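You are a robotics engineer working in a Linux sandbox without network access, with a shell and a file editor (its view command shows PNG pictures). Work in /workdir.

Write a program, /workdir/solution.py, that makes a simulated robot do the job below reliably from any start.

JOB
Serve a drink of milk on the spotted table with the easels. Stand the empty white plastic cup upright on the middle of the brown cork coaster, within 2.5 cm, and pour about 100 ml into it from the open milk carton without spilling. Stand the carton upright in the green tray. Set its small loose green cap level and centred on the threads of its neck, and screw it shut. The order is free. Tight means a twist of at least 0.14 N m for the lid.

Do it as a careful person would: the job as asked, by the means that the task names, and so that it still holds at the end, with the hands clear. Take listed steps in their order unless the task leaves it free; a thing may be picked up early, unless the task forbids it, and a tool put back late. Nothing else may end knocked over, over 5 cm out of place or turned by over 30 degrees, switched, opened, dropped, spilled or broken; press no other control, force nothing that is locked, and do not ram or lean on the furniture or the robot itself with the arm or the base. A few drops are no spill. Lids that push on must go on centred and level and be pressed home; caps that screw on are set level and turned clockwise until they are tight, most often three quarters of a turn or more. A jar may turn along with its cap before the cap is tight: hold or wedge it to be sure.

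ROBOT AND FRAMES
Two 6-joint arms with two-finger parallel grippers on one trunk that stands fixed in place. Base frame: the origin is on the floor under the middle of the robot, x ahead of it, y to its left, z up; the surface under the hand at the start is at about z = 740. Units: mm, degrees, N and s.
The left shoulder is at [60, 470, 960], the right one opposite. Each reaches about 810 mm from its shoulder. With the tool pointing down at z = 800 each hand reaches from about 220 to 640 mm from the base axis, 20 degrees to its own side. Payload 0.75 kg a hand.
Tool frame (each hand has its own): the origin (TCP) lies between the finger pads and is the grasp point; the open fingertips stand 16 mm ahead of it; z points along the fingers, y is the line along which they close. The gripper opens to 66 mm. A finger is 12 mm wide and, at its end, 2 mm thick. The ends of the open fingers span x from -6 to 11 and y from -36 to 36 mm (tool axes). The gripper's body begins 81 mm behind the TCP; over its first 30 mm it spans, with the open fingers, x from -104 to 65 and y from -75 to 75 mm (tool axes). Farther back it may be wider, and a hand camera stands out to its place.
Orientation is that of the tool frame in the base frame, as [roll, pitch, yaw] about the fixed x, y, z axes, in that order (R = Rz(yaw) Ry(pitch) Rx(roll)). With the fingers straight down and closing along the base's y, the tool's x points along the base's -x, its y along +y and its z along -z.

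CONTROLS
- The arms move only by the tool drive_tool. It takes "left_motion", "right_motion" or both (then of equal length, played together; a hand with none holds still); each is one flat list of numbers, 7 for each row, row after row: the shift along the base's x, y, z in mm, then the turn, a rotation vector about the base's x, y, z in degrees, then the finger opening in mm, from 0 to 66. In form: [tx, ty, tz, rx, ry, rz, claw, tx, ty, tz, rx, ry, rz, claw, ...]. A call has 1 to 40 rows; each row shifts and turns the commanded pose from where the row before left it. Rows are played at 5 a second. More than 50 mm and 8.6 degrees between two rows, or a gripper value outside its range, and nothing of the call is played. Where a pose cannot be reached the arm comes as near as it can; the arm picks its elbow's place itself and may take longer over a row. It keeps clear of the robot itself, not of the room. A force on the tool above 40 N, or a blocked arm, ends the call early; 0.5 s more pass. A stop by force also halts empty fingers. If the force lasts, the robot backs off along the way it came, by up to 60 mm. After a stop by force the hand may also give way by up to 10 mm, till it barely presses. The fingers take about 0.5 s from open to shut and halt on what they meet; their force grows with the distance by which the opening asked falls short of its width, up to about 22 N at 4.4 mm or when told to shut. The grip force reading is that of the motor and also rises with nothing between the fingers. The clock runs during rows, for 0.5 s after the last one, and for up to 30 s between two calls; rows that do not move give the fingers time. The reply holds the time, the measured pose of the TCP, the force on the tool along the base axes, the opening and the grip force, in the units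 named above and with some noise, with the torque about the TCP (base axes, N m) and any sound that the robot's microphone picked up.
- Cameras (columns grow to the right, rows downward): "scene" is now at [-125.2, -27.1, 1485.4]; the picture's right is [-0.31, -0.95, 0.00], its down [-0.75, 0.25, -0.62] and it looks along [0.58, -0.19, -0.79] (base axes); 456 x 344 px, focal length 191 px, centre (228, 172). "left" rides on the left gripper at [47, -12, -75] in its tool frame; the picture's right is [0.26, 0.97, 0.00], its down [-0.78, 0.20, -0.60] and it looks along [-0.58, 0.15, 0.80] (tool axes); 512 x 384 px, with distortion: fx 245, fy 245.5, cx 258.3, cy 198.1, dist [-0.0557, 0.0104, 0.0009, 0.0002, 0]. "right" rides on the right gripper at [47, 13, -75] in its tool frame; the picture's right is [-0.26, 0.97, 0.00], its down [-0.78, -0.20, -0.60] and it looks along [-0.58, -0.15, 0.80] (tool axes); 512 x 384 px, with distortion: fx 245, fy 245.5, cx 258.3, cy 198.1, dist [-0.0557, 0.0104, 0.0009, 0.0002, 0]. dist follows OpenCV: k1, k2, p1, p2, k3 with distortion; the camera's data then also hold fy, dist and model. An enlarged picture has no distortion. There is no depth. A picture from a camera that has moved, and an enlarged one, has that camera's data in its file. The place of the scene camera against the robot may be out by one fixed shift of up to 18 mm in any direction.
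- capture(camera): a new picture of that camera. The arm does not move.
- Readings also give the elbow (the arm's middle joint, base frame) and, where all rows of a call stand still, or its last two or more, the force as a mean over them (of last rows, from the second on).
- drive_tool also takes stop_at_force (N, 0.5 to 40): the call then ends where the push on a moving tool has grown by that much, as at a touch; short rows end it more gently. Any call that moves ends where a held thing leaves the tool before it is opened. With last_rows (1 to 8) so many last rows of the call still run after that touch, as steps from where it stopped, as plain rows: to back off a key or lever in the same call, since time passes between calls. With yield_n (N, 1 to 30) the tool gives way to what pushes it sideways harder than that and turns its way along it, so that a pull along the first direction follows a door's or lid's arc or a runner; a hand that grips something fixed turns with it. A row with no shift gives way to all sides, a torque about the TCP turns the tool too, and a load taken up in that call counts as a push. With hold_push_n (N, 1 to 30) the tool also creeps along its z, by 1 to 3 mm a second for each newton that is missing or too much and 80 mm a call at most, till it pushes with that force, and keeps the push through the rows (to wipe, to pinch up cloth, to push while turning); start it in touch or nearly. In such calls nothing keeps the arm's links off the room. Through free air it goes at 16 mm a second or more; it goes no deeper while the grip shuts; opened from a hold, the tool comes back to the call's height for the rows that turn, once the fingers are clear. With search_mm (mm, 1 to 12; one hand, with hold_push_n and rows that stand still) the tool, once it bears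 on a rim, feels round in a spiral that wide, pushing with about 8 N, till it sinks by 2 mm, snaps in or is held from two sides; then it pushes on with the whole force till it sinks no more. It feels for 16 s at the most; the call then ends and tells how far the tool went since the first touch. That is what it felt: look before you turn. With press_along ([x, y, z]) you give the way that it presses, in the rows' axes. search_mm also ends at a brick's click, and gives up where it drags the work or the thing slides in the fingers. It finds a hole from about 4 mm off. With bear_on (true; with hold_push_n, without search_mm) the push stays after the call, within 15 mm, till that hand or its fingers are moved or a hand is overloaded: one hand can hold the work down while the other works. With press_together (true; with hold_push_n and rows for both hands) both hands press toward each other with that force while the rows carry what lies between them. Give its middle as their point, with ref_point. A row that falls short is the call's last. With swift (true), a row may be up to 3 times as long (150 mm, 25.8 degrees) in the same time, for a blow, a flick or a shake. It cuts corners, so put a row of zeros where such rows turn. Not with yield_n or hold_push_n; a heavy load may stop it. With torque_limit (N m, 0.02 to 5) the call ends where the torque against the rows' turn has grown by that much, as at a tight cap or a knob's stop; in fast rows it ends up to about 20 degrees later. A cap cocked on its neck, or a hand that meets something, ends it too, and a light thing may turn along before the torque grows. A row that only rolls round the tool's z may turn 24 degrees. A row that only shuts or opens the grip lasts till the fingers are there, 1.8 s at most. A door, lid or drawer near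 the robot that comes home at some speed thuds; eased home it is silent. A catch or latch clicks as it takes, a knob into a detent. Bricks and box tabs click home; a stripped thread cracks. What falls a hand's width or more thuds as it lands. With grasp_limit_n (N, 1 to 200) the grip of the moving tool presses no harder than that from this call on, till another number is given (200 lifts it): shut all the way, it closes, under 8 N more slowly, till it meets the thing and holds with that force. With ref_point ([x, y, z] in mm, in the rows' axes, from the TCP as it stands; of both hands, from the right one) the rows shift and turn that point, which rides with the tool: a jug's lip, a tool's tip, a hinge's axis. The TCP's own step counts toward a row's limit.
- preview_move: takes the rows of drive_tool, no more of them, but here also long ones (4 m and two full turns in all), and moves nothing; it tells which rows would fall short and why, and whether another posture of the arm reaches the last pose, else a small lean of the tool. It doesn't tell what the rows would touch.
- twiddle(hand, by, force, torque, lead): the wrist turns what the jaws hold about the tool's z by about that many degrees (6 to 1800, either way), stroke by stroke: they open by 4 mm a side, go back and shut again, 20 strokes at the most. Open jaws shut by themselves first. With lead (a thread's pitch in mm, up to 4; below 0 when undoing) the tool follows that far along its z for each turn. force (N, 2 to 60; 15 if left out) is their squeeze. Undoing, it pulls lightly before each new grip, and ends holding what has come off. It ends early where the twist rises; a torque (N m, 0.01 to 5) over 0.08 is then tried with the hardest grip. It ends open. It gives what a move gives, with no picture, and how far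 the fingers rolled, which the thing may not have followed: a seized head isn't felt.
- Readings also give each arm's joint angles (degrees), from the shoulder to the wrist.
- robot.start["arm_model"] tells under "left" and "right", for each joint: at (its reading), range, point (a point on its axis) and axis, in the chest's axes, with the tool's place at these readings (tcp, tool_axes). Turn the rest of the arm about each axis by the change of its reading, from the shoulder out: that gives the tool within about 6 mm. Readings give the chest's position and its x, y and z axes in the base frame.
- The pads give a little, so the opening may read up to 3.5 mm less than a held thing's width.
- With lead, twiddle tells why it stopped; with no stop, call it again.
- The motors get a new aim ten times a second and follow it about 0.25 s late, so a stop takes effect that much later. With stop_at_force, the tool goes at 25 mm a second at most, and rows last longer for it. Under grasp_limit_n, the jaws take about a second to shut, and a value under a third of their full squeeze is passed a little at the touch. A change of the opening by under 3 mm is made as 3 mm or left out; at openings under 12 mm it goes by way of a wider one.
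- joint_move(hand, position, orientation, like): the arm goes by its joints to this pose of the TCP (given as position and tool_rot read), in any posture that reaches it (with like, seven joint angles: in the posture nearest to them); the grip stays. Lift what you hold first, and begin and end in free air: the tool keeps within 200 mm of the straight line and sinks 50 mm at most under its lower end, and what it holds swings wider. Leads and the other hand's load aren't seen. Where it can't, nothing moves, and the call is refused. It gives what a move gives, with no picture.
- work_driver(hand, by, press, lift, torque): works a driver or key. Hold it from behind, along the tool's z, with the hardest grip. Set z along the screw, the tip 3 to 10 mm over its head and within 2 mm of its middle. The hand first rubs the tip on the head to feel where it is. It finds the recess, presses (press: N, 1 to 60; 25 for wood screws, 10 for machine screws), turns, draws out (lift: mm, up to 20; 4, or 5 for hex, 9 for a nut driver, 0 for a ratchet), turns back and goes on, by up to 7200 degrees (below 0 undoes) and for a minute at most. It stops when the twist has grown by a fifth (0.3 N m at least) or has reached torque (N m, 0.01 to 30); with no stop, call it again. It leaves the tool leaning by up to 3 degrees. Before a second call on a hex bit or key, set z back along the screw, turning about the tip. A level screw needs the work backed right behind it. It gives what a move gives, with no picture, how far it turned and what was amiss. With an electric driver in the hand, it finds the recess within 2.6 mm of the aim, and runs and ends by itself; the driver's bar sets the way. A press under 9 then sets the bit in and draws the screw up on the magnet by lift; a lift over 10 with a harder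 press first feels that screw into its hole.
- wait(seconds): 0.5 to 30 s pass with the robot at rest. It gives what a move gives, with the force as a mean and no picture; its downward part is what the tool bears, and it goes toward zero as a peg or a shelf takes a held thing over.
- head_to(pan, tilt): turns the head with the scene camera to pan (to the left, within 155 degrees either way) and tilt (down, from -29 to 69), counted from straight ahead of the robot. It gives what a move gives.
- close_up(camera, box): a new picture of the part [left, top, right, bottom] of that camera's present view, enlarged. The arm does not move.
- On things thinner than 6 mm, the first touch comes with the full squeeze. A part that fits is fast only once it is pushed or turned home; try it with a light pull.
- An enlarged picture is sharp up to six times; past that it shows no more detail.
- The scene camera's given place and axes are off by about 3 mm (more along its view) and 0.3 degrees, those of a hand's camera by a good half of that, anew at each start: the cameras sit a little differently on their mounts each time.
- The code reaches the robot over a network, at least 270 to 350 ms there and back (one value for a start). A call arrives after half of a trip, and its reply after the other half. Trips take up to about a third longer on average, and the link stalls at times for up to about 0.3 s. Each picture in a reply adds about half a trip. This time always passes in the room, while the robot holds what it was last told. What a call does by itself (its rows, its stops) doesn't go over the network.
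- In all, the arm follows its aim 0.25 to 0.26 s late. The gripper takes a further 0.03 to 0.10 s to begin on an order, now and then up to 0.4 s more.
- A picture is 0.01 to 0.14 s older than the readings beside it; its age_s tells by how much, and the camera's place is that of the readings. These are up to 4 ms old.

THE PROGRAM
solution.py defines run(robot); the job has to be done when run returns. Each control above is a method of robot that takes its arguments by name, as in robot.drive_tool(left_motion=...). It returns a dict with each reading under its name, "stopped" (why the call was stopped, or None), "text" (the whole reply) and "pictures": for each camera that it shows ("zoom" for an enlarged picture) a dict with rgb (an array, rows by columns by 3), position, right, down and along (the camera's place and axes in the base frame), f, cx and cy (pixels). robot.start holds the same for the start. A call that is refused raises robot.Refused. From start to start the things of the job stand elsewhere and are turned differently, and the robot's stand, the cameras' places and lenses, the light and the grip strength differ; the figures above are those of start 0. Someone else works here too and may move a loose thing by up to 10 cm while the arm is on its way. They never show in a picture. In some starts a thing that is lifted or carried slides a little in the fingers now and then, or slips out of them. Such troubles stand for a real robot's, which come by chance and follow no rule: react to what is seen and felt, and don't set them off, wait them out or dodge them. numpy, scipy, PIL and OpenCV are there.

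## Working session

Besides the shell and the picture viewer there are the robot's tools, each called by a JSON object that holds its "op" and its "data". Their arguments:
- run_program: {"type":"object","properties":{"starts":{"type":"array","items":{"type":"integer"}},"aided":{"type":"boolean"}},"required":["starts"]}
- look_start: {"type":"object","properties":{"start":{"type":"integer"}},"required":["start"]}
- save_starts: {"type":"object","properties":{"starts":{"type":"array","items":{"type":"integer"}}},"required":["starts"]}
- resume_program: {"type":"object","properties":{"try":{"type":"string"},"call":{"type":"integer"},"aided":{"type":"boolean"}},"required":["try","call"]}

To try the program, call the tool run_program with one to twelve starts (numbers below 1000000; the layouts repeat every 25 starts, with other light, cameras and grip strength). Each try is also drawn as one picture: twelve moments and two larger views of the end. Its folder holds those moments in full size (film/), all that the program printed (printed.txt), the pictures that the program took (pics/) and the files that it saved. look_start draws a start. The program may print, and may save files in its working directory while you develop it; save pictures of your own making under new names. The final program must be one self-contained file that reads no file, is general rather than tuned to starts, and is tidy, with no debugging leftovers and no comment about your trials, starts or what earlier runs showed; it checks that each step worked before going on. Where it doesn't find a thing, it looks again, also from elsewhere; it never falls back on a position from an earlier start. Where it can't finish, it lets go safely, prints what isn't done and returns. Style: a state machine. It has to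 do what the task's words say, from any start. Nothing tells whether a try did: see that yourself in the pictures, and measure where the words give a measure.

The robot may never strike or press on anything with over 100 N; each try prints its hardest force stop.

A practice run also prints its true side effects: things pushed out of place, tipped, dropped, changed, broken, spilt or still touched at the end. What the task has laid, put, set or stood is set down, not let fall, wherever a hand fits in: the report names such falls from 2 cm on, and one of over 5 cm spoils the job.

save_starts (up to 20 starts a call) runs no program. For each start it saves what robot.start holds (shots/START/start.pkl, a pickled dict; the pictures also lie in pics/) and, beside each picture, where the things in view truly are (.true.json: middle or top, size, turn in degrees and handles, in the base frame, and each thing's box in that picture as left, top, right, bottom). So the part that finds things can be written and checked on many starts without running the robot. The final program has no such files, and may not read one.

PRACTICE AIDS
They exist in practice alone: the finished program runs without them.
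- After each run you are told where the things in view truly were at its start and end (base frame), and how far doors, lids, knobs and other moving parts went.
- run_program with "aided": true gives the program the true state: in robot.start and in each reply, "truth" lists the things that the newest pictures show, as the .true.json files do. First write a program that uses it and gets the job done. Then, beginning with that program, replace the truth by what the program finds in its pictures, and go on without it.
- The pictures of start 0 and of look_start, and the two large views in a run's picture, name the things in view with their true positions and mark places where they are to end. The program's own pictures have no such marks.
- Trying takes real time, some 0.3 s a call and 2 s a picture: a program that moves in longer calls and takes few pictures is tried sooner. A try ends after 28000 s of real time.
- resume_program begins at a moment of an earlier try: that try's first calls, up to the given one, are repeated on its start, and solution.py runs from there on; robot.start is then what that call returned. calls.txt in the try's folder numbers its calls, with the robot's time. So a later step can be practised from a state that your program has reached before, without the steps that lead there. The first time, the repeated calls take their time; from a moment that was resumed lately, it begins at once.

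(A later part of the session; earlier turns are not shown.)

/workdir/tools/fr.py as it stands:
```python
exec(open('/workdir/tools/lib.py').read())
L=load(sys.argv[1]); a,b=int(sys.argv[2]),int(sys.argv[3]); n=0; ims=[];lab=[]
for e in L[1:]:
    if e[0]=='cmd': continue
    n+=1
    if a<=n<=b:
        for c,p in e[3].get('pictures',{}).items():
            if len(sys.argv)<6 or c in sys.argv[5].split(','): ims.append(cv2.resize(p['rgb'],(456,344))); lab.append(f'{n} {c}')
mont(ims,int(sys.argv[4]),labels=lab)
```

View /workdir/runs/055_start2010/film.png

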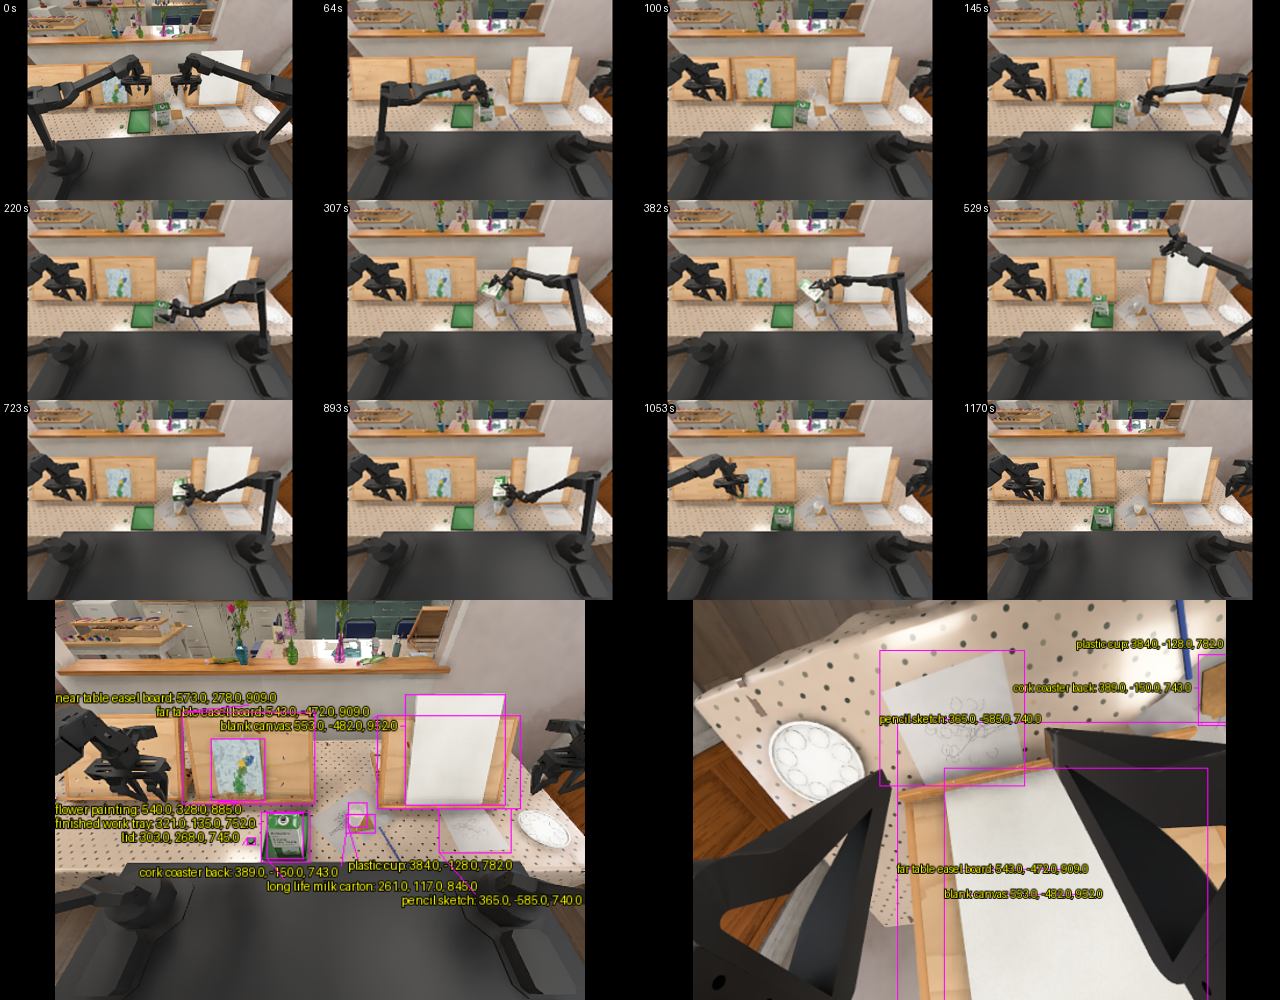

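```bash
cd /workdir; f=runs/055_start2010/debug.txt; sed -n '553,612p' $f | cut -c1-175; echo ...; sed -n '1319,1380p' $f | cut -c1-175
```

```text
[285 457]   TILT 97.95 98.5 ml 66.8 S
[286 460]   go r [468.5 -92.2 902.9] gap [-0.1 -0.9 -1.6 -0.1  0.4 -0.2] calls 1 open 60.5 F [ 5.6  2.4 -6.1]
[287 460]   cup sh 0.70 d [6.5 8.1] None
[287 460] !! TROUBLE the cup has left its place
[288 466]   go r [469.2 -91.7 902.7] gap [ 0.1  0.3 -2.7  0.1 -0.1  0.2] calls 1 open 60.5 F [ 5.9  4.  -5.8]
[288 466] == set_carton cpu 73
[288 466]   carry merit 11  [array([469.1, -92. , 905.4]), array([410.7,  15.5, 894.4]), array([352.4, 122.9, 883.4])] q [  26.9   44.9   66.  -123.5  -72.9   -3.8] burden 12.
[289 473]   go r [469.1 -92.  905.4] gap [ 0.2  0.4 -0.3  0.  -0.  -0. ] calls 1 open 60.5 F [-6.9 -2.3 -6.6]
[290 473]   fit CARTON_BODY loadset sh 0.39 d [-0.  -0.1 -0.1 -0.   0.1  0.2] mid [461.5 -88.7 902.9] 143 66 true None
[291 473]   fit CARTON g sh 0.90 d [ 1.4  0.7 -1.4 -0.2  0.1  0.4] mid [463.3 -88.1 901.8] 144 66 true None
[291 473]   LOAD carton slide 1.4  tilt 66 [461.3 -88.4 902.9] None
[292 482]   go r [352.4 122.9 883.4] gap [-1.7 -1.7 -6.6 -0.6 -0.2  0.2] calls 1 open 60.2 F [ 4.9  4.  -3.4]
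[293 482]   fit CARTON_BODY loadset sh 0.35 d [-0.1  3.1  0.   0.2 -0.  -0. ] mid [354.8 137.  892.9] 90 1 true None
[293 482]   LEARN [ 2.7  0.1 -0. ] [-0.   0.2 -0. ]
[294 482]   fit CARTON g sh 0.89 d [-2.  -0.9 -8.5  0.3  0.1 -0.2] mid [352.8 135.6 884.4] 89 1 true None
[294 482]   LEARN [-0.   0.  -9.8] [-0.  0.  0.]
[294 482]   LOAD carton slide 11.2 SLID tilt 1 [354.7 137.1 883.1] None
[294 482]   in_sight tray 0.68
[295 482]   fit TRAY confirm sh 0.77 d [ 3.7 -0.  -0.   0.  -0.  -0.1] mid [338.4 132.1 752.5] 0 0 true None
[296 486]   go r [352.5 120.2 861.2] gap [-0.5  1.1 -0.8 -0.1  0.1  0.2] calls 1 open 60.2 F [ 1.2  0.3 -4.8]
[297 489]   go r [353.  119.1 847.2] gap [-0.4 -1.  -4.3 -0.3 -0.   0.2] calls 1 open 60.2 F [ -9.9 -14.5   3.9]
[298 490]   relax [-0.1  0.1  0.2 -0.  -0.2  0.1]
[298 490]   set [ 1.2  0.6 -0.4] None
[298 490] == let_go cpu 79
[299 492]   relax [ 0.  -0.1 -0.  -0.1  0.   0.1]
[300 493]   grip r (66,) 66.0 0.1 moved [-0.3  0.1  0.2]
[301 497]   go r [353.2  58.1 866.6] gap [ 1.6  1.1  2.6  0.1 -0.3 -0.1] calls 1 open 66.0 F [-3.4 -3.1 -1.3]
[301 497] == survey cpu 79
[303 503]   jump r [ 46.7  31.5  91.8 -75.3 -16.4  52.9] -> [ 40.2  13.8  99.1 -51.5  17.1  29.6]
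[306 511]   fit CARTON confirm sh 0.87 d [-2.6  3.2  0.   0.  -0.   0.4] mid [351.4 136.  845.8] 90 0 true None
[307 511]   fit CUP confirm sh 0.09 d [-2.6 -1.6 -0.   0.  -0.   0.4] mid [ 376.2 -158.3  785.5] -29 0 true None
[309 511]   search cup (array([ 381.8, -136.1,  740. ]), np.float64(0.73))
[310 511]   fit CUP confirm sh 0.77 d [-3.6  1.2 -0.   0.  -0.   0.6] mid [ 378.2 -134.9  785.5] 1 0 true None
[310 511]   in_sight tray 0.8
[311 511]   fit TRAY confirm sh 0.64 d [ 0.1  0.6 -0.  -0.   0.   0.6] mid [338.5 132.8 752.5] 1 0 true None
[311 511]   in_sight coaster 0.63
[312 511]   fit COASTER confirm sh 0.72 d [ 4.9 -0.6  0.  -0.  -0.  11. ] mid [ 385.7 -158.1  742. ] 12 0 true None
[313 511]   fit CAP confirm sh 1.00 d [ 0.  -0.   0.   0.  -0.   0.2] mid [295.8 262.5 745.5] 0 0 true None
[313 511] == take_carton cpu 81
[313 511]   pick right SIDE_GRASPS[2] yaw 90 merit 11 [ 55.4  53.1  68.1 -94.8 -30.   76.9]
[316 530]   jump r [ 23.5   6.5  88.9 -51.3  16.5  29.4] -> [ 28.1  12.   88.2 -57.9   7.4  35.9]
[317 532]   jump r [ 27.7  10.8  88.6 -57.2   7.4  35.6] -> [ 41.7  30.   86.8 -74.  -17.   51.9]
[319 536]   sight right False [ 0.8  0.4 -0.2 -0.  -0.1 -0.1]
[320 536]   fit CARTON confirm sh 0.89 d [ 0.  -0.   0.   0.  -0.   0.1] mid [351.4 136.  845.8] 90 0 true None
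[322 540]   sight right False [ 0.4  0.3 -0.4 -0.1 -0.1 -0.1]
[322 540]   fit CARTON_BODY aim sh 0.88 d [ 2.  -0.8  6.   0.   0.   0.8] mid [353.4 135.2 851.7] 91 0 true None
[322 540]   aimed [-0.8 -2.   6. ]
[326 548]   go r [354.5  66.2 862. ] gap [ 0.9  0.3  0.6  0.1 -0.  -0. ] calls 4 open 66.0 F [ 4.1  4.1 -2.3]
[327 548]   sight right False [ 0.4  0.5 -0.5 -0.  -0.1  0. ]
[327 548]   fit CARTON_BODY aim sh 0.88 d [ 0.4  0.5 -0.2  0.   0.  -0.4] mid [353.8 135.7 851.5] 90 0 true None
[327 548]   aimed [ 0.5 -0.3 -0.2]
[328 552]   go r [354.2  88.4 856.5] gap [-0.5 -0.7 -1.4 -0.2 -0.  -0.1] calls 1 open 66.0 F [ 0.3  2.2 -0.5]
[329 552]   sight right False [ 0.5  0.6  0.  -0.  -0.1 -0. ]
[329 552]   fit CARTON_BODY aim sh 0.74 d [-0.2 -0.5  1.2  0.  -0.   0.1] mid [353.6 135.1 852.7] 91 0 true None
[329 552]   aimed [-0.5  0.1  1.3]
[330 556]   go r [353.7 128.2 848. ] gap [-0.2 -0.1 -2.5 -0.1  0.2  0. ] calls 1 open 66.0 F [0.7 0.2 1.1]
[331 557]   grip r (0, 200) 60.2 22.6 moved [-0.4 -0.2 -0.6]
[331 557]   in_sight carton 0.78
[332 557]   fit CARTON confirm sh 0.92 d [ 0.4  0.2  0.   0.  -0.   0.1] mid [351.8 136.1 845.8] 90 0 true None
[332 557] == pour cpu 88
...
[684 929] == take_cap cpu 103
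[685 929]   fit CAP confirm sh 1.00 d [-0.1  0.   0.   0.  -0.  -0.2] mid [295.8 262.5 745.5] 0 0 true None
[685 929]   pick left CAP_GRASPS[0] yaw 80 merit 25 [ 38.7  21.6 129.1  -0.   29.2 119.1]
[687 934]   sight left True [ 3.6 -0.4  1.3 -0.2 -0.1  0.4]
[688 934]   fit CAP confirm sh 1.00 d [-0.  -0.  -0.   0.  -0.   0.2] mid [295.8 262.5 745.5] 1 0 true None
[690 939]   sight left True [ 0.4  0.9 -0.1 -0.  -0.   0.2]
[690 939]   fit CAP aim sh 0.98 d [-0.1 -0.1 -0.   0.   0.  -0. ] mid [295.6 262.4 745.5] 80 0 true None
[691 942]   go l [295.6 262.4 773.5] gap [ 0.6 -0.1  0.5 -0.1 -0.1 -0. ] calls 1 open 43.9 F [-3.9  1.6 -3.2]
[692 942]   sight left True [ 0.8  0.   0.1 -0.1 -0.1  0. ]
[692 942]   fit CAP aim sh 1.00 d [-0. -0. -0.  0.  0. -0.] mid [295.6 262.4 745.5] 80 0 true None
[693 946]   go l [295.6 262.4 757.5] gap [ 0.9  0.3  0.4  0.1 -0.  -0.2] calls 1 open 43.9 F [-3.2  2.7 -2.4]
[694 948]   grip l (0, 19) 26.2 18.4 moved [1.  0.2 0.5]
[694 948] == stand_carton cpu 104
[694 948]   carry merit 22  [array([295.6, 262.4, 779.6]), array([307. , 297.6, 906.1]), array([ 318.5,  332.7, 1032.6])] q [ 39.1  21.5 129.3  -0.3  29.2 119.9] burden 7.2
[696 952]   go l [295.6 262.4 779.6] gap [ 1.4 -1.4  2.4 -0.2 -0.2 -0.1] calls 2 open 26.2 F [-0.6 -0.3 -3.3]
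[697 952]   sight left True [-0.  -0.3 -0.2 -0.1 -0.   0.1]
[697 952]   fit CAP g sh 0.90 d [-0.2 -0.1 -3.3  0.  -0.  -0. ] mid [294.  263.4 761.7] 81 0 true None
[697 952]   LEARN [-0.1  0.1 -3.3] [ 0.  0. -0.]
[697 952]   LOAD cap slide 3.4 SLID tilt 0 [294.  263.4 761.7] None
[698 958]   go l [ 318.5  332.7 1035.9] gap [-0.5 -0.6 -4.6  0.2  0.8 -0.4] calls 1 open 26.2 F [ 2.6 -1.1  3.2]
[699 958]   sight left True [-2.5 -4.4 -0.4 -0.2  0.4 -0.7]
[699 958]   fit CAP g sh 0.90 d [ 0.8  0.3 -6.1 -0.   0.  -0. ] mid [ 317.3  329.2 1018.6] 15 1 true None
[699 958]   LEARN [ 0.8  0.1 -6.1] [ 0. -0. -0.]
[699 958]   LOAD cap slide 9.5 SLID tilt 1 [ 317.3  329.2 1018.6] None
[700 958]   fit TRAY confirm sh 0.39 d [-2.2 -5.1 -0.  -0.   0.  -0.2] mid [336.3 127.7 752.5] 0 0 true None
[702 958]   search tray (array([313.1, 127.2, 740. ]), np.float64(0.9))
[703 958]   fit TRAY confirm sh 0.71 d [ 2.7 -0.  -0.  -0.   0.   0. ] mid [315.8 127.2 752.5] 0 0 true None
[703 958] == set_carton cpu 107
[703 958]   carry merit 25  [array([ 482.4, -165.8,  928.9]), array([368.5, -34.7, 939. ]), array([254.7,  96.4, 949. ])] q [ 26.3  24.9 115.2 -53.7 -35.5 -40.8] burden 10.0
[704 966]   go r [ 482.4 -165.8  928.9] gap [ 0.8  0.7  2.1  0.2 -0.4 -0.2] calls 1 open 60.2 F [ 0.2  1.1 -9.6]
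[705 966]   fit CARTON_BODY loadset sh 0.39 d [-0.1 -0.2 -0.1 -0.  -0.  -0.1] mid [ 483.2 -153.8  924.2] 86 66 true None
[706 966]   fit CARTON g sh 0.76 d [ 0.   0.1 -0.4 -0.3  0.   0.3] mid [ 483.2 -154.   924. ] 87 66 true None
[706 966]   LOAD carton slide 4.0  tilt 66 [ 483.3 -153.8  924.4] None
[707 974]   go r [254.7  96.4 949. ] gap [ 1.2 -1.2 -5.5 -0.6 -0.2 -0.3] calls 1 open 60.2 F [ 1.1  0.8 -2.7]
[708 974]   fit CARTON_BODY loadset sh 0.34 d [ 0.1  2.5  0.   0.8  0.  -0. ] mid [254.3 111.8 955.3] 90 1 true None
[708 974]   LEARN [ 1.1 -0.1 -0.2] [-0.   0.8 -0. ]
[709 974]   fit CARTON g sh 0.95 d [-2.7  0.1 -7.6 -0.2  0.   0.3] mid [251.7 112.2 947.7] 91 1 true None
[709 974]   LEARN [-0.  -0.  -9.2] [0. 0. 0.]
[709 974]   LOAD carton slide 13.4 SLID tilt 1 [254.3 112.  946.1] None
[709 974]   in_sight tray 0.37
[710 974]   fit TRAY confirm sh 0.40 d [-1.6 -0.1 -0.   0.  -0.  -0.1] mid [314.2 127.1 752.5] 0 0 true None
[711 980]   go r [254.6  95.3 863.4] gap [-0.4  1.6 -0.1  0.1  0.1 -0.1] calls 1 open 60.2 F [-1.9 -4.7 -2. ]
[712 982]   go r [255.   93.6 849.4] gap [-1.4 -0.9 -4.1 -0.3 -0.   0.4] calls 1 open 60.2 F [-3.7 -7.5  5. ]
[713 984]   relax [-0.2  0.2  0.   0.   0.  -0. ]
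[713 984]   set [ 1.8 -0.1 -0.8] None
[713 984] == let_go cpu 107
[714 985]   relax [0. 0. 0. 0. 0. 0.]
[715 987]   grip r (66,) 66.0 0.0 moved [-0.3 -0.1 -0.2]
[716 990]   go r [256.1  33.  869.6] gap [ 0.3  0.6  2.9  0.1 -0.4  0.1] calls 1 open 66.0 F [ 1.   1.1 -2.4]
[716 990] == survey cpu 107
[718 996]   jump r [ 51.3  23.7 108.8 -56.5 -16.7  36.6] -> [ 31.4   6.6 109.7 -39.7  17.7  19.6]
[721 1004]   fit CARTON confirm sh 0.57 d [-0.1  0.8  0.  -0.  -0.   3.1] mid [256.7 109.6 845.8] 93 0 true None
[723 1004]   search carton (array([259.8, 110.5, 740. ]), np.float64(0.55))
[724 1004]   fit CARTON confirm sh 0.53 d [-3.1 -0.9 -0.   0.  -0.  -0.2] mid [256.7 109.6 845.7] 93 0 true None
[726 1012]   sight right True [ 1.4  4.9 -1.  -0.4 -0.1 -0. ]
[726 1012]   search carton None
[728 1017]   sight right True [-0.1  0.4 -0.5 -0.2 -0.1 -0. ]
[728 1017]   search carton (array([254.4,  31.6, 740. ]), np.float64(0.16))
[728 1017]   fit CARTON confirm sh 0.14 d [-0.7 -0.2  0.   0.  -0.  -0.9] mid [253.7  31.4 841.8] 85 0 true None
[729 1024] !! TROUBLE the carton can't be found
[729 1024] == recover cpu 112
[730 1026]   carry merit 25  [array([ 315.6,  329.1, 1039. ]), array([ 304.5,  327.8, 1040.5]), array([ 293.5,  326.6, 1042. ])] q [ 26.1 -12.6 108.2   0.1  84.2  40.9] burden
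```

```bash
cd /workdir; python3 tools/fr.py 055_start2010 279 288 4 zoom; cp view/a.png view/b.png; python3 tools/fr.py 055_start2010 716 722 4 zoom
```

```text
(no output)
```

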